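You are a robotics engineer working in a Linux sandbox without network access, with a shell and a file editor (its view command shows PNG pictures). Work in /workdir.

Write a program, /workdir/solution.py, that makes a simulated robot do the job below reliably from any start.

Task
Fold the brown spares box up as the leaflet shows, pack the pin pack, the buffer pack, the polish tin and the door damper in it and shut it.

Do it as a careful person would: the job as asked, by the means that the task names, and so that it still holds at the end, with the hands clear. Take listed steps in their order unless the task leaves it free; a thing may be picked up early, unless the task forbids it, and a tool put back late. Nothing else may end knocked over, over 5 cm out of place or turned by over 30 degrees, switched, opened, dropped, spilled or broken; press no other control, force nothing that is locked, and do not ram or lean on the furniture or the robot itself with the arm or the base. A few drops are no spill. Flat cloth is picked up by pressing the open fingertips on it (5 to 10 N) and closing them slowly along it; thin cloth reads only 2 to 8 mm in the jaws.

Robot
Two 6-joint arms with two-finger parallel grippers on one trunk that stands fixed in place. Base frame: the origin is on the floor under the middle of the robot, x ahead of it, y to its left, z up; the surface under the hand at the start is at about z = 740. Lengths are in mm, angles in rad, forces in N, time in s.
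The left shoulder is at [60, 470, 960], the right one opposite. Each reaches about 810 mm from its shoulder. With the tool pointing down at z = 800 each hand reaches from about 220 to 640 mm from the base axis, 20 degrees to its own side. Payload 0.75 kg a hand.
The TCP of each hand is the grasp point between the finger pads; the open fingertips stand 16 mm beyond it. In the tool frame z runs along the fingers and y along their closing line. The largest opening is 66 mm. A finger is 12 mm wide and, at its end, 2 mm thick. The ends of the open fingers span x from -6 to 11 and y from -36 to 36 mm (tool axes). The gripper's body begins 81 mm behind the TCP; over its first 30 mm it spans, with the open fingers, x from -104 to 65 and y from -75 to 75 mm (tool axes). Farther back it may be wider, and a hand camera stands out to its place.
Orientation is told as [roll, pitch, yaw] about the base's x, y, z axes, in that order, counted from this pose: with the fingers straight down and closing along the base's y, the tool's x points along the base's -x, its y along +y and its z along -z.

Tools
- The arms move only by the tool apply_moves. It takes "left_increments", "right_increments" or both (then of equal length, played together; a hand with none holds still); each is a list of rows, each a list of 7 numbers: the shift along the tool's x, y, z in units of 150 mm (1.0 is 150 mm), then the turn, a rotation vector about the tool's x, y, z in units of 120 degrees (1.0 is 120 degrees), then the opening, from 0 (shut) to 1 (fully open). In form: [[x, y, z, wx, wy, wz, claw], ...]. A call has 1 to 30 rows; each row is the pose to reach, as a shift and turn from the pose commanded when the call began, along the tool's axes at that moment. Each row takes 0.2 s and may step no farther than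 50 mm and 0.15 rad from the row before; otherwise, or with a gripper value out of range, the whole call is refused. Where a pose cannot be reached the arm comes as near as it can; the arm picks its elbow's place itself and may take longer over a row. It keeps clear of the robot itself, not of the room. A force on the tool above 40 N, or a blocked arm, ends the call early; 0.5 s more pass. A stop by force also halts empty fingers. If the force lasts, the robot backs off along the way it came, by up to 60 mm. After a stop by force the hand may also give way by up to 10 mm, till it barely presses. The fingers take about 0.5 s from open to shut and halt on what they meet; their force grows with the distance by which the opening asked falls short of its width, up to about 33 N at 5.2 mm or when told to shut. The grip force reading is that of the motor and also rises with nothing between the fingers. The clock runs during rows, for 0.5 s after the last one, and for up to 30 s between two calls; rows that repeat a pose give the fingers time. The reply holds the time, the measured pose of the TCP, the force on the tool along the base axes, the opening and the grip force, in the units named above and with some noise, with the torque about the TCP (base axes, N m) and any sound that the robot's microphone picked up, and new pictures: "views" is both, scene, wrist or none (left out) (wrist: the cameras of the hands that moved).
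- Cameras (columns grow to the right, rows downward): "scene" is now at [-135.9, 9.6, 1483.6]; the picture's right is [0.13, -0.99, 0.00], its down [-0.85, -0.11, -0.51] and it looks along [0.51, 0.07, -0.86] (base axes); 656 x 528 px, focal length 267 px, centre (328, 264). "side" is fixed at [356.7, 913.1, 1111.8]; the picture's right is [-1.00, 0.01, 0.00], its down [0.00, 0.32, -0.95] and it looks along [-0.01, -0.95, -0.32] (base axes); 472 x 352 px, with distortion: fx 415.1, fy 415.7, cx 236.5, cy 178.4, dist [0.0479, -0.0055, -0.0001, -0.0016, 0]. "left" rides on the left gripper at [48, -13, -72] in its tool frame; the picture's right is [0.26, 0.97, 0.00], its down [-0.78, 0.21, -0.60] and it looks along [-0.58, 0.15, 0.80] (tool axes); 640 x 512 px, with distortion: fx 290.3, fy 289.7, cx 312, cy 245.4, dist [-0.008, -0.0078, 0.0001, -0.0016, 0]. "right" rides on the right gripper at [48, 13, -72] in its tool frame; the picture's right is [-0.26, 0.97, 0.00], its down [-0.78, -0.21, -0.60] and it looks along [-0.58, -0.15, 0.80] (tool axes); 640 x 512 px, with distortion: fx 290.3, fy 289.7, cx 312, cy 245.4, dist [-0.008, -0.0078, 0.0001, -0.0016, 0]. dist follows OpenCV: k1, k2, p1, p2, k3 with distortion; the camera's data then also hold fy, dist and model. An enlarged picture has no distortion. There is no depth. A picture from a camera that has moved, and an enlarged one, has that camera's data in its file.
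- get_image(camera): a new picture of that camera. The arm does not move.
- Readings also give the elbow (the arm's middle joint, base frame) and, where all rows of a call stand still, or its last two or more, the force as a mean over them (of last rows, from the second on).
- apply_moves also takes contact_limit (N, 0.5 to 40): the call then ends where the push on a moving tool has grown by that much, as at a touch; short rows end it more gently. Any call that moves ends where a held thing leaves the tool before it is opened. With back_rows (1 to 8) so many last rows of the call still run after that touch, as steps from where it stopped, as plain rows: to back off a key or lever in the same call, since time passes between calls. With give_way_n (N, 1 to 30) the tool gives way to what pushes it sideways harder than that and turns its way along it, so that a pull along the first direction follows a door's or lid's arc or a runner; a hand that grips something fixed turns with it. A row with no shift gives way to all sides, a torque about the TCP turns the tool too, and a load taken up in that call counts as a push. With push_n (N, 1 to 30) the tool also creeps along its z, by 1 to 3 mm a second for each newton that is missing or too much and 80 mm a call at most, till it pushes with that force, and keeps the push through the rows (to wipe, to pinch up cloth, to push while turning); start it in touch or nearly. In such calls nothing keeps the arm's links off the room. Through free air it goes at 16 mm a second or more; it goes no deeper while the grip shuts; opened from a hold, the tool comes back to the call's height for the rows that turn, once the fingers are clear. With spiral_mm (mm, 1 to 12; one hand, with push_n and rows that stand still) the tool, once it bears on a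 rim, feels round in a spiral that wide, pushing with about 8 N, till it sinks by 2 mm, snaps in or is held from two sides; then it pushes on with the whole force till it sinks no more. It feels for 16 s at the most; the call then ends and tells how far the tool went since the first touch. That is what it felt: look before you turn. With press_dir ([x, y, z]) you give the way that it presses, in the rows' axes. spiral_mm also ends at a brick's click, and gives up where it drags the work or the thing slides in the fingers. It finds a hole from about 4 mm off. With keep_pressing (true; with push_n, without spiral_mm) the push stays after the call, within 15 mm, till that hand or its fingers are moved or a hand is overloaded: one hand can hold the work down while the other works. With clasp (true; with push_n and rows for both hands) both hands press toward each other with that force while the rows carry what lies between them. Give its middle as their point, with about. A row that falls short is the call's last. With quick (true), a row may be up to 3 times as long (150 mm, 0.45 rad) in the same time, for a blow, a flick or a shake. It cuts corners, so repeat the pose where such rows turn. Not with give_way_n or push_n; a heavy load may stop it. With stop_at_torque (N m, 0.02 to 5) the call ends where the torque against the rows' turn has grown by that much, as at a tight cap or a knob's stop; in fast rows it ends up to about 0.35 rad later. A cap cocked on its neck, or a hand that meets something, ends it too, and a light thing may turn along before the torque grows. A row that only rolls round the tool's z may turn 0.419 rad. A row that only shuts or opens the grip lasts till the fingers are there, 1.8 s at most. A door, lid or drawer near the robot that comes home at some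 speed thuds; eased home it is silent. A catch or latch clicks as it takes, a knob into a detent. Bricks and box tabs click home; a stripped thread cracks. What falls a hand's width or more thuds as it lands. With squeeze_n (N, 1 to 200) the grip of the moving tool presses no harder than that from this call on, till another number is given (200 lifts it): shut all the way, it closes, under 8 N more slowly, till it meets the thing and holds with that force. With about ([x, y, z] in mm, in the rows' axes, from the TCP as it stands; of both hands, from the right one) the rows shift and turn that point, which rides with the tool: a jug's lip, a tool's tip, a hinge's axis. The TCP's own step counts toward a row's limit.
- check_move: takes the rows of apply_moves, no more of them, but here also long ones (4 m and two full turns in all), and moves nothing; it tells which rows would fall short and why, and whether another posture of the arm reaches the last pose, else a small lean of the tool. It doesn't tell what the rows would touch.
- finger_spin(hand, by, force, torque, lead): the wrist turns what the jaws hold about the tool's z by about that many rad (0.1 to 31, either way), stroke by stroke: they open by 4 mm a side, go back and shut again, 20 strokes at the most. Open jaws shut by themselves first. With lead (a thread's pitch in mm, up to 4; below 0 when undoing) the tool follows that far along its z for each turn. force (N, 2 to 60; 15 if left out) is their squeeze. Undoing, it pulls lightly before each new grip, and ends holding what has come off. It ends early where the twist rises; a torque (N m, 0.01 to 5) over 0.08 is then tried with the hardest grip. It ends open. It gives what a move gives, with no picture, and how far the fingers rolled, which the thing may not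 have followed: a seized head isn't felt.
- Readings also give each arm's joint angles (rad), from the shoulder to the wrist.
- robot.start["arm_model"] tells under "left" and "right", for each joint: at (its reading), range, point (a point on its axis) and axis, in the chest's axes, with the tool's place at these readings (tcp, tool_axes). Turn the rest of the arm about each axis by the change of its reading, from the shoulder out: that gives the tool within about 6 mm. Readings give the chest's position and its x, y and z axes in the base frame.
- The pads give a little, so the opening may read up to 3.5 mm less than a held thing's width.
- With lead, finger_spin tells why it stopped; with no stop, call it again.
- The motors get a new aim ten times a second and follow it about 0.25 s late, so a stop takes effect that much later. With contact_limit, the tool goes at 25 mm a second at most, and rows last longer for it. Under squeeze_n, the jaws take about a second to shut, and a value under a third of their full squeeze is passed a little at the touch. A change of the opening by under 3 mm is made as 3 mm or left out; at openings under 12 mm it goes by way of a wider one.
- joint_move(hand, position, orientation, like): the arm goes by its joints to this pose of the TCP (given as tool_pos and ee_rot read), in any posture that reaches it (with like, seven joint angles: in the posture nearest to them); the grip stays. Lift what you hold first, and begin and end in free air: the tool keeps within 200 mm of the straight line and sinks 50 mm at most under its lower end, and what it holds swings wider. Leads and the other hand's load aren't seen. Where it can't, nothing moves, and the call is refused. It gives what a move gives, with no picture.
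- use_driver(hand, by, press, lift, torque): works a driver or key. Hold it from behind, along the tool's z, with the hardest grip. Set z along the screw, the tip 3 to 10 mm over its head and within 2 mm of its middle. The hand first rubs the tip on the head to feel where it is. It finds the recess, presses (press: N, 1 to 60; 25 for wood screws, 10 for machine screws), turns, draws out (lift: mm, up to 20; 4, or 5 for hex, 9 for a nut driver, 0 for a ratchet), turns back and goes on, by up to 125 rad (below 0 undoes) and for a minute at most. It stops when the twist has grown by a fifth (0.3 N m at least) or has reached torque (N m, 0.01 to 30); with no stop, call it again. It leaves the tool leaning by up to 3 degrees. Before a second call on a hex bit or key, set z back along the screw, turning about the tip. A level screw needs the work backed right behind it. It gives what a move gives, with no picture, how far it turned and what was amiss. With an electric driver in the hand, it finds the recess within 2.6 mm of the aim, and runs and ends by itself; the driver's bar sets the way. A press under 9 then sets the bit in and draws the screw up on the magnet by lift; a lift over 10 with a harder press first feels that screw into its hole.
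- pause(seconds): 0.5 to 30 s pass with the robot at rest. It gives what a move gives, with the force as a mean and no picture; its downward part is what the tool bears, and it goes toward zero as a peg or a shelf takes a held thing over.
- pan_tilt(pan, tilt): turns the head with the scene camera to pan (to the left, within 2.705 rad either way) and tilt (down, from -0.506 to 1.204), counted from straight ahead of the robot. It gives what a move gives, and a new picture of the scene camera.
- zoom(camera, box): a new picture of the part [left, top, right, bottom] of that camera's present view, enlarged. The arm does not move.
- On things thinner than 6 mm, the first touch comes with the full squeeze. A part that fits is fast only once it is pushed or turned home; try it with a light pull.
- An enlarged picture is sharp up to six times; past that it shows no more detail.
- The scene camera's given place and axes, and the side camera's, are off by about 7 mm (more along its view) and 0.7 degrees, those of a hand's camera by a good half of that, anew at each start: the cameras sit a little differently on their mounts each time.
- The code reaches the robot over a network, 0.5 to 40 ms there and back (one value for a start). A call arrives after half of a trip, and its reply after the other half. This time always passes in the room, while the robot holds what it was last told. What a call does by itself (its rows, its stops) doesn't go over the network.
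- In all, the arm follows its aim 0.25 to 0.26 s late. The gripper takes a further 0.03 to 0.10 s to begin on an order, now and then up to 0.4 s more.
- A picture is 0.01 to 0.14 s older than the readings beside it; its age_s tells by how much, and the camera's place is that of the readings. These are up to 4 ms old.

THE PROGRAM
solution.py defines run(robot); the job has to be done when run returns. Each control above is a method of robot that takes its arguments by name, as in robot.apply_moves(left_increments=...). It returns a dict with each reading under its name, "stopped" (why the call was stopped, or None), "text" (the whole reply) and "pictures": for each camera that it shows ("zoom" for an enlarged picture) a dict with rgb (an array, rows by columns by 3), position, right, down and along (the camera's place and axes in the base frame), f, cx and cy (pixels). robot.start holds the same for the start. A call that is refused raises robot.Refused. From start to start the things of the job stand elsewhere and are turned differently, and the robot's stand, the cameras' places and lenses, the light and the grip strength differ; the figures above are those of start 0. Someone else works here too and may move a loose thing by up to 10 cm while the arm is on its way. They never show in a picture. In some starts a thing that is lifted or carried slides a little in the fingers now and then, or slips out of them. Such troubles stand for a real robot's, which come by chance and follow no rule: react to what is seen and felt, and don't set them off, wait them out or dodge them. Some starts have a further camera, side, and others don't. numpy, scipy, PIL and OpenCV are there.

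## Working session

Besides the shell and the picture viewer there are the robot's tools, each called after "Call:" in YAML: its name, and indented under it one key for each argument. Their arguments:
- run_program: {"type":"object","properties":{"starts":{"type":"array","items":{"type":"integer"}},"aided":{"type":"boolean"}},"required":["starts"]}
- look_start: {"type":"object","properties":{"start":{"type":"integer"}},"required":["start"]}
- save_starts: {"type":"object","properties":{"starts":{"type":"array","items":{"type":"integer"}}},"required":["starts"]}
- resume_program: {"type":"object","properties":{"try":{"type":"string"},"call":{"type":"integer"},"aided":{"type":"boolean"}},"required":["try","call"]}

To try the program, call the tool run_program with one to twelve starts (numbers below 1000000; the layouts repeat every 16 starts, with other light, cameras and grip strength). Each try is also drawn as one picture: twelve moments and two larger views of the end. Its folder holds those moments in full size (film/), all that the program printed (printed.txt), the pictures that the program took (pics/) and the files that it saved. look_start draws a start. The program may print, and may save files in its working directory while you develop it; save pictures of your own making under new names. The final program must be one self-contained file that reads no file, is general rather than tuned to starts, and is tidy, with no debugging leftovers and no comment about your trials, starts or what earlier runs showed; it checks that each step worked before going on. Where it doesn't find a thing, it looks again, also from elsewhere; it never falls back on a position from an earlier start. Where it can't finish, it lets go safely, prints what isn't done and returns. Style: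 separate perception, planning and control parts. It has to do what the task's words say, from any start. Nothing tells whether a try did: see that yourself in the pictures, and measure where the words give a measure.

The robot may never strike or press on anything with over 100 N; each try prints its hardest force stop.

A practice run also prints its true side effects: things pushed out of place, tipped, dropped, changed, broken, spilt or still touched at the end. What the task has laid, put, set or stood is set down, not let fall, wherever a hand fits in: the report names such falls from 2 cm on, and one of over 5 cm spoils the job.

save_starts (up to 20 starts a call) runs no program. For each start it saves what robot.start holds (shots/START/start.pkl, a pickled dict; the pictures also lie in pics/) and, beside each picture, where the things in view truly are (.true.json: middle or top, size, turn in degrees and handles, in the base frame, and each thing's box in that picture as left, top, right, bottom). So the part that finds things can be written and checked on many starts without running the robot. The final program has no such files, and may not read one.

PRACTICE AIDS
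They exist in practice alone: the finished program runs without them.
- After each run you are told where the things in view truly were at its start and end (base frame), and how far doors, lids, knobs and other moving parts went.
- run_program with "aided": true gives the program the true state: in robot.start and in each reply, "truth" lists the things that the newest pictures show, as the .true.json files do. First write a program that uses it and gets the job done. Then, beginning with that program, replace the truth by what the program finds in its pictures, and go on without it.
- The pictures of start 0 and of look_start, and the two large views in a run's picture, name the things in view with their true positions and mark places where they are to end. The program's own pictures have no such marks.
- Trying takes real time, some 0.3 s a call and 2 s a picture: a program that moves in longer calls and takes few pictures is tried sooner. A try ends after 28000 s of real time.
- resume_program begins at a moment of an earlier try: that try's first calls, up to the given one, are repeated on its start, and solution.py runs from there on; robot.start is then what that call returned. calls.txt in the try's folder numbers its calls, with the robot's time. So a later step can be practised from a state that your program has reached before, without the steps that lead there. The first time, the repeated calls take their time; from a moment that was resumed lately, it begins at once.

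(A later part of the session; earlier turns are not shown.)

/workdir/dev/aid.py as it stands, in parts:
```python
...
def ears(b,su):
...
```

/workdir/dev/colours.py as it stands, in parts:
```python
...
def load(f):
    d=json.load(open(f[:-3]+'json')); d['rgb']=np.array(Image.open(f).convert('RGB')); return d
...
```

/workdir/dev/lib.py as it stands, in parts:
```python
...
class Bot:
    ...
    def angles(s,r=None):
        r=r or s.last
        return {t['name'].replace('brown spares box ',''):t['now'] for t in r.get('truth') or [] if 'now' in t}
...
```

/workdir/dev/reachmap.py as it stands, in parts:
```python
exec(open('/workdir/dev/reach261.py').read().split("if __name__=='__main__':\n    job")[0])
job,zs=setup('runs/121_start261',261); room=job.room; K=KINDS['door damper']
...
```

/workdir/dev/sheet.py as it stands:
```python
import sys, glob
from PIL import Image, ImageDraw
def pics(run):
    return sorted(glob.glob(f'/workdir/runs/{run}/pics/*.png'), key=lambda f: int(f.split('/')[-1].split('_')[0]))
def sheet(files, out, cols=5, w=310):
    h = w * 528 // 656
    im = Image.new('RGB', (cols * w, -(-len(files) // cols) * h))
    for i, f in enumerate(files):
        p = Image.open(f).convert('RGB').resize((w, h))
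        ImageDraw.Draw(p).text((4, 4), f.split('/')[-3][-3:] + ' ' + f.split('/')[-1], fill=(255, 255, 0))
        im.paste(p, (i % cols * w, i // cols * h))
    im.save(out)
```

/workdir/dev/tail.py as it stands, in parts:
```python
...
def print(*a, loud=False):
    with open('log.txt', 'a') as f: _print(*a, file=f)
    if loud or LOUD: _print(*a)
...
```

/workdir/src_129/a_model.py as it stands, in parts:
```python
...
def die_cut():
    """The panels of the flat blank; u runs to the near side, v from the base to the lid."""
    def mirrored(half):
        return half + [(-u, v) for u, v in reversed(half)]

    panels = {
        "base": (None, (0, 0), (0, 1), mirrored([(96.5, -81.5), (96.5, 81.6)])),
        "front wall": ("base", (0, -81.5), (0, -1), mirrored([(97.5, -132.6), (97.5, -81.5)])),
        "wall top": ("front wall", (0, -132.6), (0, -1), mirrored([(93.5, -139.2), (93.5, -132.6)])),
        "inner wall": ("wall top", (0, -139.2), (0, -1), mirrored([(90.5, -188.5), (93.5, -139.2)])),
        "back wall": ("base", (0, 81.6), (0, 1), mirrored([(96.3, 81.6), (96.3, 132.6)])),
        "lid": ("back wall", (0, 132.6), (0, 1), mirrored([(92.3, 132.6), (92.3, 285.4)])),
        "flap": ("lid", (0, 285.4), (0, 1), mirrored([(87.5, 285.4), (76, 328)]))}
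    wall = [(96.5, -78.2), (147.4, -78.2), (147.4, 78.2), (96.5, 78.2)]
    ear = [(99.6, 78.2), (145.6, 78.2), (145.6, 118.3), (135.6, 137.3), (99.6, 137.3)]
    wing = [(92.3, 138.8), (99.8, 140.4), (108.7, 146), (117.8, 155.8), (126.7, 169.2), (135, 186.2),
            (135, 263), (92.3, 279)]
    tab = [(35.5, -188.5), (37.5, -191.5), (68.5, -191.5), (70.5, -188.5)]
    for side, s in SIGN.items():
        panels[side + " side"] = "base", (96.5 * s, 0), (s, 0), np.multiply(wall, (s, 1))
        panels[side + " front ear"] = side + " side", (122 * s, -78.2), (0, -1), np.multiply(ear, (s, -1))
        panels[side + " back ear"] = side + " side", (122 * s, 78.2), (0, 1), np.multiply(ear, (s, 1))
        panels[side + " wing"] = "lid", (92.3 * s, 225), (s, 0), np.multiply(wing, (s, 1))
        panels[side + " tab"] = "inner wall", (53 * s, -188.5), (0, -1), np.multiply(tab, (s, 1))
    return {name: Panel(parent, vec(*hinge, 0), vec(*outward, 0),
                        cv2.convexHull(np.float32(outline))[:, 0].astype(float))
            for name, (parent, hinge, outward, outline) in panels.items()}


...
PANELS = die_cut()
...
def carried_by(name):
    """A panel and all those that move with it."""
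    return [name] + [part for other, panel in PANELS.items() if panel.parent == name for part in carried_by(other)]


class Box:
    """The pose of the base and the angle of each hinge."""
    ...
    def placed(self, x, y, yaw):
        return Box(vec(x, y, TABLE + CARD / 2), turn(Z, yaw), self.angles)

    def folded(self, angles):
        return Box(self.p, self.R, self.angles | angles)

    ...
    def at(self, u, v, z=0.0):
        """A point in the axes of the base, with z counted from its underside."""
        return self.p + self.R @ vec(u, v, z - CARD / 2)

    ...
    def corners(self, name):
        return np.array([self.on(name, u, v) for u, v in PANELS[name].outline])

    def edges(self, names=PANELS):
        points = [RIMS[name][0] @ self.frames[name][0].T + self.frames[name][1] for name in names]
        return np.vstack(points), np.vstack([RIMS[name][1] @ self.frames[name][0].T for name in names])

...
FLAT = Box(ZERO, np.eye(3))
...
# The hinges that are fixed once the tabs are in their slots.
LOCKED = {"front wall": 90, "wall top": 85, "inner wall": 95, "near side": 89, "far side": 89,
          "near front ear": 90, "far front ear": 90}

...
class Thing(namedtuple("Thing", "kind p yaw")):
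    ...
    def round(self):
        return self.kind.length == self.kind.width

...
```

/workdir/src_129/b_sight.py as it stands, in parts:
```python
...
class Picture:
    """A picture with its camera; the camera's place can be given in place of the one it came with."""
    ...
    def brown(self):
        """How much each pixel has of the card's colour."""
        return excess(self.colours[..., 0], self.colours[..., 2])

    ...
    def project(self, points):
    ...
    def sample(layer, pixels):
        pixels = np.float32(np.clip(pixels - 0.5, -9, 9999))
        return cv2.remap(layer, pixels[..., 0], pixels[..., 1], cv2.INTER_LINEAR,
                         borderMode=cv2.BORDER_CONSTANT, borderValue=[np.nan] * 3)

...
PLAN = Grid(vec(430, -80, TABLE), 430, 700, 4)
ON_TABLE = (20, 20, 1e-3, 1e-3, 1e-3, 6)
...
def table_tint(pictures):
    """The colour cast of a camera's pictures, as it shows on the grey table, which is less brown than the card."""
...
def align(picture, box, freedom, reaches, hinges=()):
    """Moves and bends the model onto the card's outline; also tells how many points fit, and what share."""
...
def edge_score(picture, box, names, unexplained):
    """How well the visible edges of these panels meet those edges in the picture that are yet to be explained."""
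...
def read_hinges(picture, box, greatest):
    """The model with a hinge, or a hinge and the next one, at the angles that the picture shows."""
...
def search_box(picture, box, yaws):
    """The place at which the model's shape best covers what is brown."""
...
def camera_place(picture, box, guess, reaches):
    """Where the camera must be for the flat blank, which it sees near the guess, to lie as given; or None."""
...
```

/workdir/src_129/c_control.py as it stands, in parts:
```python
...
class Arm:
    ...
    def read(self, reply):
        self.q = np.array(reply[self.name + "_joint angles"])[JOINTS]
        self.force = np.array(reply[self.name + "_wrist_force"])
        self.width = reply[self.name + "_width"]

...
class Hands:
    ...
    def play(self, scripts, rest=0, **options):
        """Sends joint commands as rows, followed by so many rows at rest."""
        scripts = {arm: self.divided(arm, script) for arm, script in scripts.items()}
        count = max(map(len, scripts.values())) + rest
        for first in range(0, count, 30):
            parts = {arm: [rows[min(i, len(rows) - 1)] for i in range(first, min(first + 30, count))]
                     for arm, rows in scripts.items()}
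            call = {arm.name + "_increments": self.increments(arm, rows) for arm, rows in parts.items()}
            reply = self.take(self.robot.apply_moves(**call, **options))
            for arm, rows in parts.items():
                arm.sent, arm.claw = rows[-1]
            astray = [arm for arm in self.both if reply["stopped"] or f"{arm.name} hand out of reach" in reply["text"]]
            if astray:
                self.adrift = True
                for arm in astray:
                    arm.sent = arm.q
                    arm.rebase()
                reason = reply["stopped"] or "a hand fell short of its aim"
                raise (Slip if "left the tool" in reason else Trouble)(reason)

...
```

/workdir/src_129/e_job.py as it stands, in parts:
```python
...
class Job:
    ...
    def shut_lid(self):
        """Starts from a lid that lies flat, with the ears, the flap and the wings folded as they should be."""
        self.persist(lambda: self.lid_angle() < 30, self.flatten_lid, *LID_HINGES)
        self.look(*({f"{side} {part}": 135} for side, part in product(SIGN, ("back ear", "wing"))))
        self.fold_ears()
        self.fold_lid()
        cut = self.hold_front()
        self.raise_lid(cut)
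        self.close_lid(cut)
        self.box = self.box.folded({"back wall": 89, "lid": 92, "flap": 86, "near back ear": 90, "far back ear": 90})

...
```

```bash
cd /workdir && sed -n 209,250p runs/130_start294/calls.txt | sed 's/apply_moves/m/' | tr '\n' ';'; echo; cat dev/rd250.py; sed -n 5,36p src/b_sight.py; sed -n 373,427p src/b_sight.py; ls runs/122_start264 | head -30 | tr '\n' ' '; grep -n "follow" dev/tail.py
```

```text
209 331.7 s zoom;210 332.2 s zoom;211 337.0 s m;212 337.0 s zoom;213 338.4 s m;214 339.1 s m;215 339.9 s m;216 340.6 s m;217 341.4 s m;218 342.9 s m;219 343.9 s pause;220 345.3 s m;221 346.0 s m;222 346.8 s m;223 352.2 s m;224 353.9 s m;225 358.4 s pause;226 361.1 s m;227 362.9 s m;228 363.8 s m;229 368.3 s m;230 368.4 s zoom;231 368.7 s zoom;232 374.2 s m;233 374.2 s zoom;234 375.6 s m;235 376.4 s m;236 377.7 s m;237 378.7 s pause;238 380.0 s m;239 380.7 s m;240 382.0 s m;241 383.8 s m;242 388.3 s m;243 389.0 s joint_move;244 389.8 s joint_move;245 389.8 s zoom;246 390.2 s zoom;247 393.5 s m;248 393.5 s zoom;249 394.7 s m;250 396.4 s m;
import json,pickle,glob,numpy as np
from PIL import Image
exec(''.join(open(f).read() for f in sorted(glob.glob('src/[a-e]_*.py'))))
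np.set_printoptions(precision=1,suppress=True,linewidth=220)
d=pickle.load(open('state/250_1196.5.pkl','rb'))
def pic(n):
    j=json.load(open(f'runs/111_start250/pics/{n}_zoom.json')); j['rgb']=np.array(Image.open(f'runs/111_start250/pics/{n}_zoom.png').convert('RGB')); return Picture(j,d['place'])
box=Box(*d['box']).folded(LOCKED).placed(384,126,180).folded({'back wall':1,'lid':3,'flap':54})
for n in ('775','819','837','858'):
    P=pic(n)
    seen=align(P,box,ON_TABLE,(24,16,10,6,4,3))[0]
    seen=read_hinges(P,seen,{"back wall":60,"lid":40})
    name='far wing'
    moving,un=carried_by(name),np.ones(P.brown.shape,np.float32)
    for x,y in P.project(seen.edges([m for m in PANELS if m not in moving])[0]): cv2.circle(un,(int(x),int(y)),4,0,-1)
    print(n,seen.p[:2],round(seen.yaw,1),'BW',seen.angles['back wall'],'lid',seen.angles['lid'],'read',read_hinges(P,seen,{name:135}).angles[name])
    print('  ',*['%d:%.1f'%(a,edge_score(P,seen.folded({name:a}),moving,un)) for a in list(range(0,30,2))+list(range(30,100,4))])
    for a in (0,8,20,45,60,70):
        s,f,sh=align(P,seen.folded({name:a}),ON_TABLE,(8,5,4,3),[name]); print('     from',a,'->%.1f'%s.angles[name],f,'%.2f'%sh,end=';')
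    print()
class Picture:
    """A picture with its camera; the camera's place can be given in place of the one it came with."""

    def __init__(self, data, place=None, tint=1):
        self.rgb = cv2.GaussianBlur(data["rgb"].astype(np.float32), (0, 0), 0.7) / tint
        self.p, self.R = place or (vec(*data["position"]),
                                   squared_up(np.array([data["right"], data["down"], data["along"]]).T))
        self.f = vec(data["f"], data.get("fy", data["f"]))
        self.centre = vec(data["cx"], data["cy"])
        self.dist = data.get("dist", (0, 0, 0, 0))

    @cached_property
    def robot(self):
        """The pixels that show the black robot."""
        high, low = self.rgb.max(2), self.rgb.min(2)
        dark = (high < 0.45 * np.percentile(self.rgb[..., 0], 90)) & (excess(high, low) < 0.16)
        dark &= excess(self.rgb[..., 1], self.rgb[..., 0]) < 0.07
        return cv2.dilate(cv2.morphologyEx(np.uint8(dark), cv2.MORPH_OPEN, np.ones((9, 9))), np.ones((9, 9))) > 0

    @cached_property
    def colours(self):
        return np.where(self.robot[..., None], np.nan, self.rgb)

    @cached_property
    def brown(self):
        """How much each pixel has of the card's colour."""
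        return excess(self.colours[..., 0], self.colours[..., 2])

    @cached_property
    def slope(self):
        """The relative change of brightness to the right and downward."""
        return np.dstack(np.gradient(np.log(self.colours[..., 0] + 30))[::-1])
class Sight:
    """Takes pictures with the head's camera and those of the hands, and follows the box in them."""

    TABLE_CORNERS = [vec(x, y, TABLE) for x in (150, 700) for y in (-560, 480)]

    def __init__(self, hands):
        self.hands, self.robot = hands, hands.robot
        self.overview = self.place = None
        self.tints = {}

    def balance(self, camera, pictures):
        """Takes a camera's colour cast out of these pictures and out of those to come."""
        self.tints[camera] = table_tint(pictures)
        for picture in pictures:
            picture.rgb /= self.tints[camera]

    def turn_head(self, pan, tilt):
        self.overview = Picture(self.hands.take(self.robot.pan_tilt(pan=pan, tilt=tilt))["pictures"]["scene"])
        self.place = None
        self.balance("scene", [self.overview])

    def register(self, blank, seen):
        """Takes the head's camera to be where it must be for the flat blank to lie as given rather than as seen."""
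        self.place = camera_place(self.close_up(seen, margin=45), blank, seen, (25, 16, 10, 6, 4, 3, 3))
        if not self.place:
            raise Trouble("the head's camera does not make out the blank")
        self.overview.p, self.overview.R = self.place

    def zoom(self, points):
        pixels, size = self.overview.project(points), vec(*self.overview.rgb.shape[1::-1])
        half = size / 2 * np.clip(np.max(np.ptp(pixels, axis=0) / size), 1 / 6, 1)
        middle = np.clip((pixels.min(0) + pixels.max(0)) / 2, half, size - half)
        reply = self.robot.zoom(camera="scene", box=np.r_[middle - half, middle + half].astype(int).tolist())
        return Picture(self.hands.take(reply)["pictures"]["zoom"], self.place, self.tints["scene"])

    def table(self):
        return self.zoom(self.TABLE_CORNERS)

    def close_up(self, box, names=PANELS, margin=25):
        corners = np.vstack([box.corners(name) for name in names])
        return self.zoom(np.vstack([corners + margin * (X + Y), corners - margin * (X + Y)]))

    def snapshot(self, arm, tint=1):
        return Picture(self.hands.take(self.robot.get_image(camera=arm.name))["pictures"][arm.name], tint=tint)

    def from_hand(self, arm):
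        picture = self.snapshot(arm, self.tints[arm.name])
        picture.p, picture.R = arm.camera(picture, arm.q, arm.errors)
        return picture

    def search(self, box):
        picture = self.table()
        box = search_box(picture, box, range(0, 360, 4))
        return align(picture, box, ON_TABLE, (12, 8, 5, 4, 3))[0]

calls.txt film film.png follow0086.pkl follow0108.pkl follow0122.pkl follow0155.pkl follow0181.pkl follow0196.pkl follow0232.pkl follow0253.pkl follow0270.pkl follow0295.pkl follow0314.pkl follow0331.pkl follow0355.pkl follow0390.pkl follow0424.pkl follow0472.pkl follow0499.pkl follow0522.pkl follow0538.pkl follow0564.pkl follow0583.pkl follow0604.pkl follow0619.pkl follow0646.pkl follow0687.pkl follow0701.pkl follow0739.pkl 50:def _follow(self, r, box, *changed):
52:    if self.place: pickle.dump((SPY.last['pictures']['zoom'], self.place, (box.p, box.R, box.angles), changed, SPY.fresh), open('follow%04d.pkl' % SPY.n, 'wb'))
53:_wrap(Sight, 'follow', _follow)
```

```bash
cd /workdir && cat > dev/offline.py <<'EOF'
import json, pickle, glob, numpy as np
from PIL import Image
exec(''.join(open(f).read() for f in sorted(glob.glob('/workdir/src/[a-e]_*.py'))))
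np.set_printoptions(precision=1, suppress=True, linewidth=220)
class Run:
    """pictures of a final-build run, registered on the flat blank at its true start pose"""
    def __init__(self, run, x, y, yaw):
        self.dir = f'/workdir/runs/{run}/pics/'
        fs = sorted(glob.glob(self.dir + '*.png'), key=lambda f: int(f.split('/')[-1].split('_')[0]))
        self.names = [f.split('/')[-1][:-4] for f in fs]
        self.tint = table_tint([Picture(self.data([n for n in self.names if 'scene' in n][1]))])
        P = Picture(self.data([n for n in self.names if 'zoom' in n][1]), None, self.tint)
        blank = FLAT.placed(x, y, yaw)
        self.place = camera_place(P, blank, align(P, blank, ON_TABLE, (24, 16, 10, 6, 4, 3))[0], (25, 16, 10, 6, 4, 3, 3))
    def data(self, name):
        j = json.load(open(self.dir + name + '.json')); j['rgb'] = np.array(Image.open(self.dir + name + '.png').convert('RGB')); return j
    def pic(self, n):
        return Picture(self.data('%03d_zoom' % n), self.place, self.tint)
EOF
cat > dev/rd294.py <<'EOF'
exec(open('dev/offline.py').read())
r = Run('130_start294', 442, -177, -175)
box = FLAT.folded({'near side': 88, 'far side': 88, 'far front ear': -45, 'far back ear': -45, 'near back ear': -45, 'near front ear': -45})
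box = search_box(r.pic(245), box.placed(400, -60, 180), range(170, 190, 2))
for n, ch in ((244, [{'near side': 120}, {'near front ear': 20}, {'near back ear': 20}]), (266, [{'near back ear': 125}]), (282, [{'near front ear': 125}])):
    P = r.pic(n); seen = align(P, box, ON_TABLE, (24, 16, 10, 6, 4, 3))[0]
    for h in ch: seen = read_hinges(P, seen, h)
    print(n, seen.p, round(seen.yaw, 1), {k: round(v, 1) for k, v in seen.angles.items() if v}); box = seen
name = 'near front ear'
moving, un = carried_by(name), np.ones(P.brown.shape, np.float32)
for x, y in P.project(seen.edges([m for m in PANELS if m not in moving])[0]): cv2.circle(un, (int(x), int(y)), 4, 0, -1)
print(*['%d:%.1f' % (a, edge_score(P, seen.folded({name: a}), moving, un)) for a in range(-84, 126, 3)])
im = np.clip(P.rgb, 0, 255).astype(np.uint8).copy()
for x, y in P.project(seen.edges()[0]): cv2.circle(im, (int(x), int(y)), 1, (0, 255, 0), -1)
for x, y in P.project(seen.folded({name: -66}).edges([name])[0]): cv2.circle(im, (int(x), int(y)), 1, (255, 0, 0), -1)
Image.fromarray(im).crop((0, 230, 420, 480)).resize((840, 500)).save('pics/rd294.png')
EOF
python3 dev/rd294.py
```

```text
244 [400.5 -69.6 741.3] 179.6 {'near side': np.float64(93.0), 'near front ear': np.float64(-34.5), 'near back ear': np.float64(-36.0), 'far side': 88, 'far front ear': -45, 'far back ear': -45}
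266 [402.3 -68.8 741.3] 179.9 {'near side': np.float64(93.0), 'near front ear': np.float64(-34.5), 'near back ear': np.float64(90.0), 'far side': 88, 'far front ear': -45, 'far back ear': -45}
282 [401.8 -68.8 741.3] -179.7 {'near side': np.float64(93.0), 'near front ear': np.float64(-37.5), 'near back ear': np.float64(90.0), 'far side': 88, 'far front ear': -45, 'far back ear': -45}
-84:-1.0 -81:-0.9 -78:-1.0 -75:-1.0 -72:-1.0 -69:-1.0 -66:-1.0 -63:-0.9 -60:-0.9 -57:-0.8 -54:-0.7 -51:-0.7 -48:-0.5 -45:-0.1 -42:0.1 -39:0.2 -36:0.2 -33:-0.1 -30:-0.4 -27:-0.9 -24:-0.8 -21:-0.8 -18:-0.7 -15:-0.6 -12:-0.5 -9:-0.5 -6:-0.5 -3:-0.5 0:-0.4 3:-0.5 6:-0.4 9:-0.6 12:-0.6 15:-0.5 18:-0.6 21:-0.6 24:-0.6 27:-0.8 30:-0.8 33:-0.8 36:-0.9 39:-1.0 42:-1.0 45:-1.0 48:-1.0 51:-1.0 54:-1.0 57:-1.0 60:-0.9 63:-0.9 66:-1.0 69:-0.9 72:-0.9 75:-0.8 78:-0.8 81:-0.6 84:-0.2 87:0.0 90:0.6 93:0.6 96:-0.1 99:-0.3 102:-0.3 105:-0.3 108:-0.3 111:-0.5 114:-0.5 117:-0.6 120:-0.7 123:-0.7
```

View /workdir/pics/rd294.png

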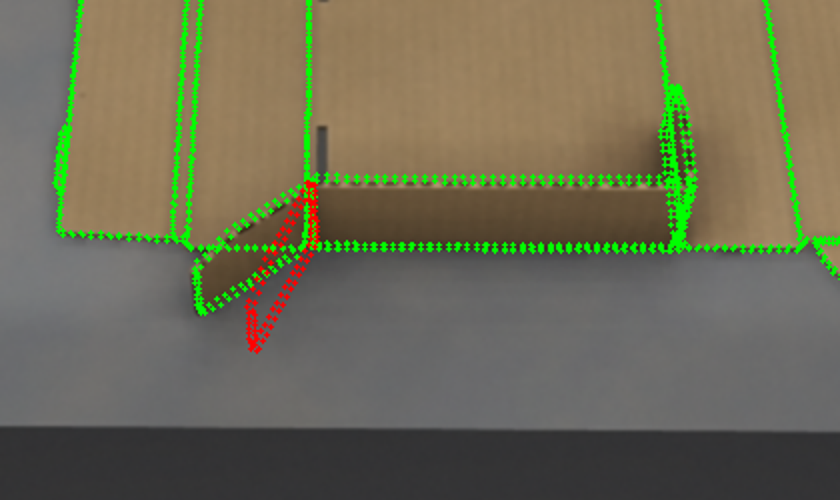

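```bash
cd /workdir; python3 - <<'EOF'
rows = [l.split() for l in open('/workdir/runs/130_start293/calls.txt')]
t = [float(r[1]) for r in rows]
print(' '.join(f"{r[0]}:{'m' if r[3]=='apply_moves' else r[3][0].upper()}{t[i]-t[i-1]:.1f}" if r[3] != 'zoom' else f'{r[0]}:Z' for i, r in enumerate(rows) if i >= 300))
EOF
PYTHONPATH=dev python3 - <<'EOF'
from sheet import *
fs = pics('130_start293'); n = lambda f: int(f.split('/')[-1].split('_')[0])
print([n(f) for f in fs if n(f) > 330])
sel = [f for i, f in enumerate(fs) if n(f) > 330 and n(f) - n(fs[i - 1]) > 5]
sheet(sel[:8], 'pics/e293.png', cols=4, w=380)
EOF
```

```text
301:m1.5 302:m1.0 303:m0.8 304:m0.7 305:m0.7 306:m2.0 307:m1.1 308:m1.1 309:m2.2 310:m4.9 311:m1.1 312:m2.8 313:m0.7 314:m0.7 315:m0.8 316:m1.9 317:m1.1 318:m1.2 319:m2.1 320:m6.5 321:m1.0 322:m2.9 323:m1.7 324:m1.4 325:m1.9 326:m4.4 327:Z 328:Z 329:m4.8 330:Z 331:m1.3 332:m0.7 333:m0.7 334:m0.7 335:m0.8 336:m1.9 337:m1.2 338:m3.2 339:m1.3 340:m4.5 341:m3.0 342:m2.0 343:m1.1 344:m1.1 345:m1.4 346:m1.8 347:m1.5 348:m1.4 349:m2.1 350:m2.1 351:m2.0 352:m1.9 353:m1.1 354:m1.1 355:m1.2 356:m1.9 357:m1.9 358:m1.9 359:m2.0 360:m1.4 361:m1.5 362:m1.1 363:m1.5 364:m4.1 365:m1.1 366:m0.8 367:m0.7 368:m0.7 369:m1.7 370:m1.2 371:m1.1 372:m1.5 373:m2.0 374:m4.6 375:Z 376:Z 377:m4.9 378:Z 379:m1.2 380:m0.8 381:m0.7 382:m0.7 383:m0.7 384:m1.8 385:m1.1 386:m3.9 387:m1.5 388:m0.7 389:m0.8 390:m4.1 391:m1.5 392:m1.6 393:m1.3 394:m1.3 395:m1.4 396:m1.6 397:m1.9 398:m2.0 399:m2.1 400:m2.3 401:m2.1 402:m1.2 403:m1.3 404:m1.3 405:m2.2 406:m2.1 407:m1.9 408:m2.1 409:m2.9 410:m1.1 411:m1.3 412:m1.9 413:m2.1 414:m2.1 415:m2.2 416:m2.3 417:m2.4 418:m1.1 419:m1.1 420:m1.3 421:m0.9 422:m1.3 423:m0.9 424:m1.4 425:m1.9 426:m4.4 427:Z 428:Z 429:m4.8 430:Z 431:m1.3 432:m0.7 433:m1.9 434:m1.1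 435:m3.2 436:m1.5 437:m0.7 438:m0.9 439:m0.8 440:m0.7 441:m4.3 442:m1.5 443:m1.3 444:m1.4 445:m1.3 446:m1.3 447:m1.2 448:m1.9 449:m2.4 450:m2.0 451:m2.1 452:m2.1 453:m1.2 454:m1.3 455:m1.3 456:m2.1 457:m2.2 458:m2.1 459:m2.1 460:m2.2 461:m1.1 462:m1.3 463:m1.4 464:m2.1 465:m2.1 466:m2.2 467:m2.1 468:m2.1 469:m1.1 470:m1.9 471:m1.6 472:m1.3 473:m1.0 474:m1.9 475:m4.6 476:J0.8 477:J0.7 478:Z 479:Z 480:m4.6 481:Z 482:m1.2 483:m0.7 484:m1.9 485:m1.2 486:m3.3 487:m1.8 488:m0.7 489:m4.1 490:m1.6 491:m1.8 492:m1.6 493:m1.4 494:m0.9 495:m1.9 496:m4.8 497:J0.8 498:J0.7 499:Z 500:Z 501:m4.0 502:Z 503:m1.3 504:m0.9 505:m0.8 506:m0.7 507:m2.0 508:m1.1 509:m1.1 510:m1.2 511:m1.1 512:m2.5 513:m1.2 514:m1.7 515:m3.6 516:Z 517:Z 518:Z 519:Z 520:m4.6 521:Z 522:m1.2 523:m0.9 524:m0.7 525:m1.8 526:m1.1 527:m3.7 528:m1.5 529:m0.7 530:m4.2 531:m1.5 532:m1.8 533:m1.4 534:m1.3 535:m1.6 536:m1.2 537:m1.9 538:m2.1 539:m1.7 540:m1.1 541:m1.9 542:m1.9 543:m1.2 544:m1.9 545:m1.1 546:m2.0 547:m1.1 548:m1.5 549:m1.0 550:m1.7 551:m3.8 552:m1.2 553:m0.7 554:m1.9 555:m1.2 556:m1.1 557:m1.1 558:m1.1 559:m1.6 560:m1.9 561:m4.6 562:J0.7 563:J0.8 564:Z 565:m9.1
[333, 334, 336, 369, 370, 372, 420, 421, 423, 474, 475, 478, 528, 529, 531, 550, 551, 553, 567, 568, 569, 570, 572, 617]
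```

View /workdir/pics/e293.png

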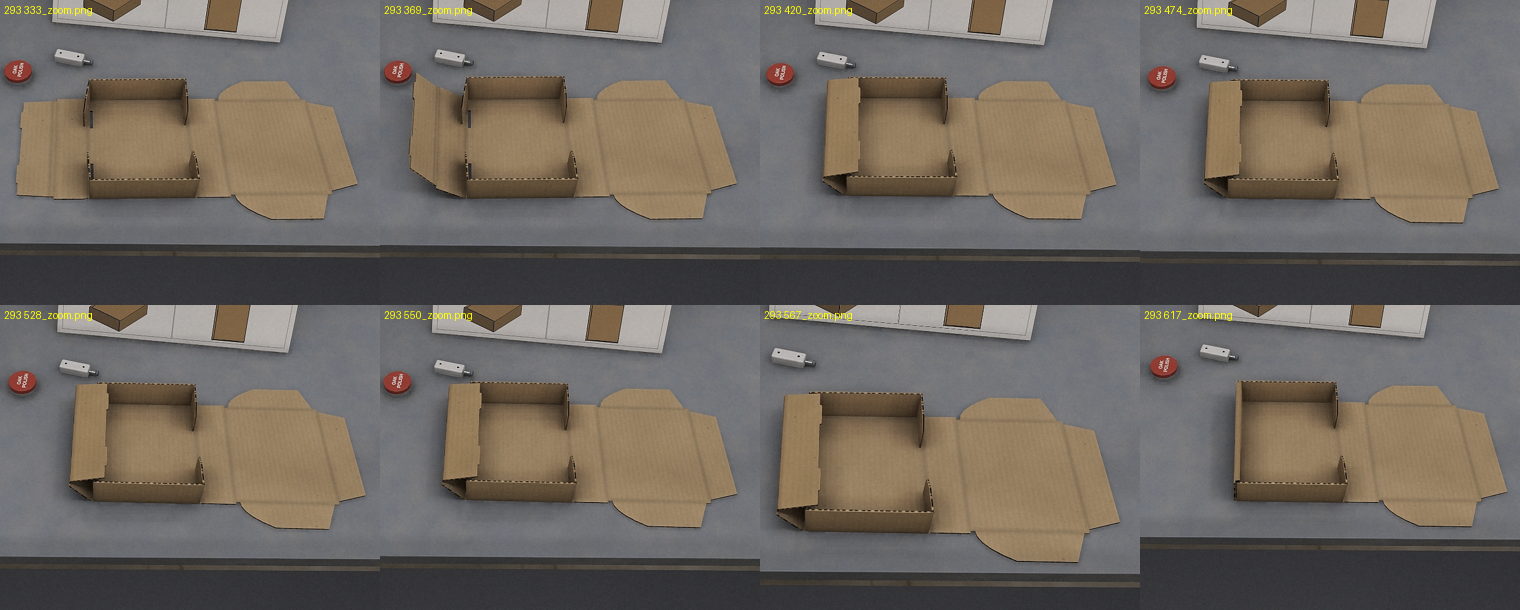

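```bash
cd /workdir
sed -n 101,147p src/a_model.py; python3 - <<'EOF'
import pickle, glob, collections
c = collections.Counter(f.split('/')[1].split('_')[0] for f in glob.glob('runs/*/follow*.pkl'))
print({k: v for k, v in c.items() if v > 60})
d = pickle.load(open('runs/122_start264/follow0270.pkl', 'rb')); print(d[2][2], d[3], str(d[4])[:600])
EOF
sed -n 36,53p dev/tail.py | cut -c1-260
```

```text
# ---------------------------------------------------------------- the box and its contents

CARD = 2.7
SIGN = {"near": 1, "far": -1}
Panel = namedtuple("Panel", "parent hinge outward outline")


def die_cut():
    """The panels of the flat blank; u runs to the near side, v from the base to the lid."""
    def mirrored(half):
        return half + [(-u, v) for u, v in reversed(half)]

    panels = {
        "base": (None, (0, 0), (0, 1), mirrored([(96.5, -81.5), (96.5, 81.6)])),
        "front wall": ("base", (0, -81.5), (0, -1), mirrored([(97.5, -132.6), (97.5, -81.5)])),
        "wall top": ("front wall", (0, -132.6), (0, -1), mirrored([(93.5, -139.2), (93.5, -132.6)])),
        "inner wall": ("wall top", (0, -139.2), (0, -1), mirrored([(90.5, -188.5), (93.5, -139.2)])),
        "back wall": ("base", (0, 81.6), (0, 1), mirrored([(96.3, 81.6), (96.3, 132.6)])),
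        "lid": ("back wall", (0, 132.6), (0, 1), mirrored([(92.3, 132.6), (92.3, 285.4)])),
        "flap": ("lid", (0, 285.4), (0, 1), mirrored([(87.5, 285.4), (76, 328)]))}
    wall = [(96.5, -78.2), (147.4, -78.2), (147.4, 78.2), (96.5, 78.2)]
    ear = [(99.6, 78.2), (145.6, 78.2), (145.6, 118.3), (135.6, 137.3), (99.6, 137.3)]
    wing = [(92.3, 138.8), (99.8, 140.4), (108.7, 146), (117.8, 155.8), (126.7, 169.2), (135, 186.2),
            (135, 263), (92.3, 279)]
    tab = [(35.5, -188.5), (37.5, -191.5), (68.5, -191.5), (70.5, -188.5)]
    for side, s in SIGN.items():
        panels[side + " side"] = "base", (96.5 * s, 0), (s, 0), np.multiply(wall, (s, 1))
        panels[side + " front ear"] = side + " side", (122 * s, -78.2), (0, -1), np.multiply(ear, (s, -1))
        panels[side + " back ear"] = side + " side", (122 * s, 78.2), (0, 1), np.multiply(ear, (s, 1))
        panels[side + " wing"] = "lid", (92.3 * s, 225), (s, 0), np.multiply(wing, (s, 1))
        panels[side + " tab"] = "inner wall", (53 * s, -188.5), (0, -1), np.multiply(tab, (s, 1))
    return {name: Panel(parent, vec(*hinge, 0), vec(*outward, 0),
                        cv2.convexHull(np.float32(outline))[:, 0].astype(float))
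            for name, (parent, hinge, outward, outline) in panels.items()}


def rim(outline, heights, spacing=4.0):
    """Points along a polygon at each of the heights, and its direction there."""
    rows = []
    for a, b in zip(outline, np.roll(outline, -1, 0)):
        count = max(1, round(norm(b - a) / spacing))
        rows += [(*(a + (b - a) * (i + 0.5) / count), z, *unit(b - a), 0) for i in range(count) for z in heights]
    return np.array(rows)[:, :3], np.array(rows)[:, 3:]


PANELS = die_cut()
RIMS = {name: rim(panel.outline, (-CARD / 2, CARD / 2)) for name, panel in PANELS.items()}
{'066': 165, '076': 230, '122': 354, '108': 340, '103': 339, '081': 302, '064': 62, '071': 424}
{'base': 0.0, 'front wall': 0.0, 'wall top': 0.0, 'inner wall': 0.0, 'back wall': 0.0, 'lid': 0.0, 'flap': 0.0, 'near side': np.float64(90.69106940513288), 'near front ear': np.float64(-30.844332965125986), 'near back ear': np.float64(91.5), 'near wing': 0.0, 'near tab': 0.0, 'far side': np.float64(91.74592616020354), 'far front ear': np.float64(-28.805158558321807), 'far back ear': np.float64(-29.99252515721274), 'far wing': 0.0, 'far tab': 0.0} ({'near front ear': 125},) {}
def _wrap(cls, name, after=None, before=None):
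    f = getattr(cls, name)
    def g(self, *a, **k):
        if before: before(self, *a, **k)
        try: r = f(self, *a, **k)
        except Trouble as e:
            if not getattr(e, 'told', 0):
                e.told = 1; fr = [x for x in traceback.extract_tb(e.__traceback__) if x.name not in ('g', 'play', 'move')]
                print('   #%d TROUBLE' % SPY.n, str(e)[:90], '@', ' '.join('%s:%d' % (x.name, x.lineno) for x in fr), loud=len(TOLD) < 6); TOLD.append(1)
                if len(TOLD) > 25: raise SystemError('too many troubles')
            raise
        if after: after(self, r, *a, **k)
        return r
    setattr(cls, name, g)
def _follow(self, r, box, *changed):
    if changed: print('   #%d see' % SPY.n, _state(SPY, r))
    if self.place: pickle.dump((SPY.last['pictures']['zoom'], self.place, (box.p, box.R, box.angles), changed, SPY.fresh), open('follow%04d.pkl' % SPY.n, 'wb'))
_wrap(Sight, 'follow', _follow)
```

```bash
cd /workdir && cat > dev/ears.py <<'EOF'
exec(open('dev/offline.py').read())
import sys
from multiprocessing import Pool
SLOTS = [(u * s, -75) for u in range(35, 72, 3) for s in (1, -1)]
def scores(P, box, name):
    moving = [name]; fixed = [n for n in PANELS if n != name]
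    un = np.ones(P.brown.shape, np.float32)
    for x, y in P.project(box.edges(fixed)[0]): cv2.circle(un, (int(x), int(y)), 4, 0, -1)
    un2 = un.copy()
    for x, y in P.project(np.array([box.at(*s) for s in SLOTS])): cv2.circle(un2, (int(x), int(y)), 5, 0, -1)
    bare = np.sign(P.brown - 0.11).astype(np.float32) * un
    for n in fixed: cv2.fillConvexPoly(bare, P.project(box.corners(n)).astype(np.int32), 0)
    rows = []
    for a in np.arange(-75, 126, 1.5):
        m = box.folded({name: a}); pts = m.edges(moving)[0]; face = pts + (pts.mean(0) - pts) * 0.3
        rows.append((a, edge_score(P, m, moving, un), edge_score(P, m, moving, un2), np.nansum(P.sample(bare, P.project(face)[:, None]))))
    return np.array(rows)
def work(f):
    pic, place, b, changed, truth = pickle.load(open(f, 'rb'))
    if not changed or not any(n.endswith(' ear') for h in changed for n in h) or len(changed) > 1: return []
    P = Picture(pic, place); P.rgb /= table_tint([P]); box = Box(*b)
    seen = align(P, box, ON_TABLE, (24, 16, 10, 6, 4, 3))[0]
    this = next(iter(changed[0])); seen = read_hinges(P, seen, changed[0])
    return [(f, n, n == this, seen.angles[n], scores(P, seen, n)) for n in PANELS if n.endswith(' ear') and (n == this or seen.angles[n] < 20)]
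if __name__ == '__main__':
    fs = [f for r in ('071', '076', '081', '103', '108', '122') for f in sorted(glob.glob(f'runs/{r}_*/follow0[1-4]*.pkl'))]
    with Pool(8) as p: out = sum(p.map(work, fs, 4), [])
    r = Run('130_start294', 442, -177, -175)
    box = FLAT.folded({'near side': 93, 'far side': 90, 'far front ear': -35, 'far back ear': -35, 'near back ear': 90, 'near front ear': -36}).placed(401.8, -68.8, 180.3)
    out.append(('294', 'near front ear', False, -36, scores(r.pic(282), box, 'near front ear')))
    pickle.dump(out, open('state/ears.pkl', 'wb')); print(len(out))
EOF
nproc; time OMP_NUM_THREADS=1 python3 dev/ears.py; cat > dev/ears2.py <<'EOF'
import pickle, numpy as np
out = pickle.load(open('state/ears.pkl', 'rb'))
for label, col, w in (('now', 1, 0), ('slots', 2, 0), ('colour .02', 1, .02), ('both .01', 2, .01), ('both .02', 2, .02), ('both .04', 2, .04)):
    print(label, end=': ')
    for name in ('near front ear', 'near back ear', 'far front ear', 'far back ear'):
        neg, pos, shift = [], [], []
        for f, n, this, a, s in out:
            if n != name: continue
            v = s[:, col] + w * s[:, 3]; m = v[s[:, 0] > 45].max() - v[s[:, 0] < 20].max()
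            if a > 45: pos.append(m); shift.append(s[np.argmax(v), 0] - a)
            elif a < 20: neg.append(-m)
        print('| open n%d bad%d min%.1f; folded n%d bad%d min%.1f shifted%d' % (len(neg), sum(np.array(neg) < 0), min(neg or [9]), len(pos), sum(np.array(pos) < 0), min(pos), sum(np.abs(shift) > 4)), end=' ')
    print()
EOF
python3 dev/ears2.py
```

```text
2
620
now: | open n63 bad8 min-0.3; folded n62 bad0 min0.5 shifted0 | open n0 bad0 min9.0; folded n62 bad0 min1.5 shifted0 | open n186 bad93 min-1.0; folded n61 bad0 min0.9 shifted0 | open n124 bad0 min1.1; folded n62 bad0 min0.9 shifted0 
slots: | open n63 bad0 min0.0; folded n62 bad0 min0.4 shifted34 | open n0 bad0 min9.0; folded n62 bad0 min1.5 shifted0 | open n186 bad0 min0.4; folded n61 bad0 min0.3 shifted58 | open n124 bad0 min1.1; folded n62 bad0 min0.9 shifted0 
colour .02: | open n63 bad0 min0.3; folded n62 bad0 min0.5 shifted0 | open n0 bad0 min9.0; folded n62 bad0 min1.5 shifted0 | open n186 bad0 min1.0; folded n61 bad0 min2.3 shifted1 | open n124 bad0 min2.9; folded n62 bad0 min2.1 shifted0 
both .01: | open n63 bad0 min0.3; folded n62 bad0 min0.4 shifted34 | open n0 bad0 min9.0; folded n62 bad0 min1.5 shifted0 | open n186 bad0 min1.5; folded n61 bad0 min1.0 shifted58 | open n124 bad0 min2.0; folded n62 bad0 min1.6 shifted0 
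both .02: | open n63 bad0 min0.6; folded n62 bad0 min0.4 shifted34 | open n0 bad0 min9.0; folded n62 bad0 min1.5 shifted0 | open n186 bad0 min2.5; folded n61 bad0 min1.7 shifted58 | open n124 bad0 min2.9; folded n62 bad0 min2.1 shifted0 
both .04: | open n63 bad0 min1.3; folded n62 bad0 min0.4 shifted34 | open n0 bad0 min9.0; folded n62 bad0 min1.5 shifted0 | open n186 bad0 min4.4; folded n61 bad0 min3.1 shifted58 | open n124 bad0 min4.5; folded n62 bad0 min3.2 shifted0 
real	2m0.551s
user	3m55.287s
sys	0m1.376s
```

```bash
cd /workdir && cat > dev/ears3.py <<'EOF'
exec(open('dev/offline.py').read())
out = pickle.load(open('state/ears.pkl', 'rb')); tiles = []
for name in ('near front ear', 'far front ear'):
    rows = [(f, a, s[np.argmax(s[:, 2] + .03 * s[:, 3]), 0], s) for f, n, this, a, s in out if n == name and a > 45]
    print(name, 'old', np.array(sorted(int(r[1]) for r in rows))[::4], 'new', np.array(sorted(int(r[2]) for r in rows))[::3])
    rows.sort(key=lambda r: r[2])
    for f, a, b, s in (rows[0], rows[8], rows[30], rows[-1]):
        pic, place, bx, changed, truth = pickle.load(open(f, 'rb')); P = Picture(pic, place)
        seen = align(P, Box(*bx), ON_TABLE, (24, 16, 10, 6, 4, 3))[0]
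        c = P.project(seen.folded({name: 80}).corners(name)).mean(0).astype(int); K = 3
        im = cv2.resize(pic['rgb'][c[1] - 55:c[1] + 55, c[0] - 50:c[0] + 50], None, fx=K, fy=K, interpolation=cv2.INTER_CUBIC)
        for ang, col in ((a, (255, 0, 0)), (b, (0, 255, 0))):
            for x, y in (P.project(seen.folded({name: ang}).corners(name)) - c + (50.5, 55.5)) * K: cv2.circle(im, (int(x), int(y)), 2, col, -1)
        cv2.putText(im, '%d/%d' % (a, b), (4, 18), 0, 0.6, (255, 255, 0), 2); tiles.append(im)
Image.fromarray(np.vstack([np.hstack(tiles[:4]), np.hstack(tiles[4:])])).save('pics/ears.png')
EOF
python3 dev/ears3.py; grep -h "see.*nfe.*" runs/06[46]_*/log.txt runs/071_start10[01]/log.txt | grep -v "FW" | cut -c1-120 | sed -n 1,14p
```

```text
near front ear old [84 90 90 90 90 90 90 90 90 90 90 90 90 90 91 93] new [84 84 84 85 85 85 85 85 85 85 85 87 87 87 87 88 88 88 88 90 90]
far front ear old [81 93 93 93 93 93 93 93 93 93 94 96 96 96 96 96] new [81 81 81 82 82 82 84 84 84 84 84 84 84 84 84 84 84 84 85 85 90]
   #206 see (403,-66,180) err(0,3,1) ns 86 nfe -9 nbe -9 fs 87 ffe -13 fbe -13
   #229 see (405,-64,181) err(-1,3,1) ns 88 nfe -9 nbe 92 fs 87 ffe -13 fbe -13
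   #290 see (404,-70,179) err(-4,0,-0) ns 83 nfe -5 nbe -5 fs 86 ffe -10 fbe -11
   #312 see (406,-71,179) err(-4,0,-0) ns 85 nfe -6 nbe 93 fs 86 ffe -10 fbe -11
   #251 see (409,-69,179) err(4,5,1) ns 86 nfe -10 nbe -10 fs 89 ffe -17 fbe -18
   #271 see (413,-68,180) err(4,6,1) ns 85 nfe -10 nbe 93 fs 88 ffe -17 fbe -17
   #228 see (404,-72,180) err(1,1,0) ns 86 nfe -12 nbe -12 fs 86 ffe -10 fbe -10
   #250 see (406,-72,180) err(1,1,0) ns 86 nfe -12 nbe 90 fs 86 ffe -10 fbe -10
   #218 see (400,-70,180) err(4,2,0) ns 83 nfe -6 nbe -5 fs 89 ffe -22 fbe -22
   #240 see (401,-70,180) err(4,2,0) ns 85 nfe -6 nbe 93 fs 89 ffe -22 fbe -22grep: runs/071_start10[01]/log.txt: No such file or directory
```

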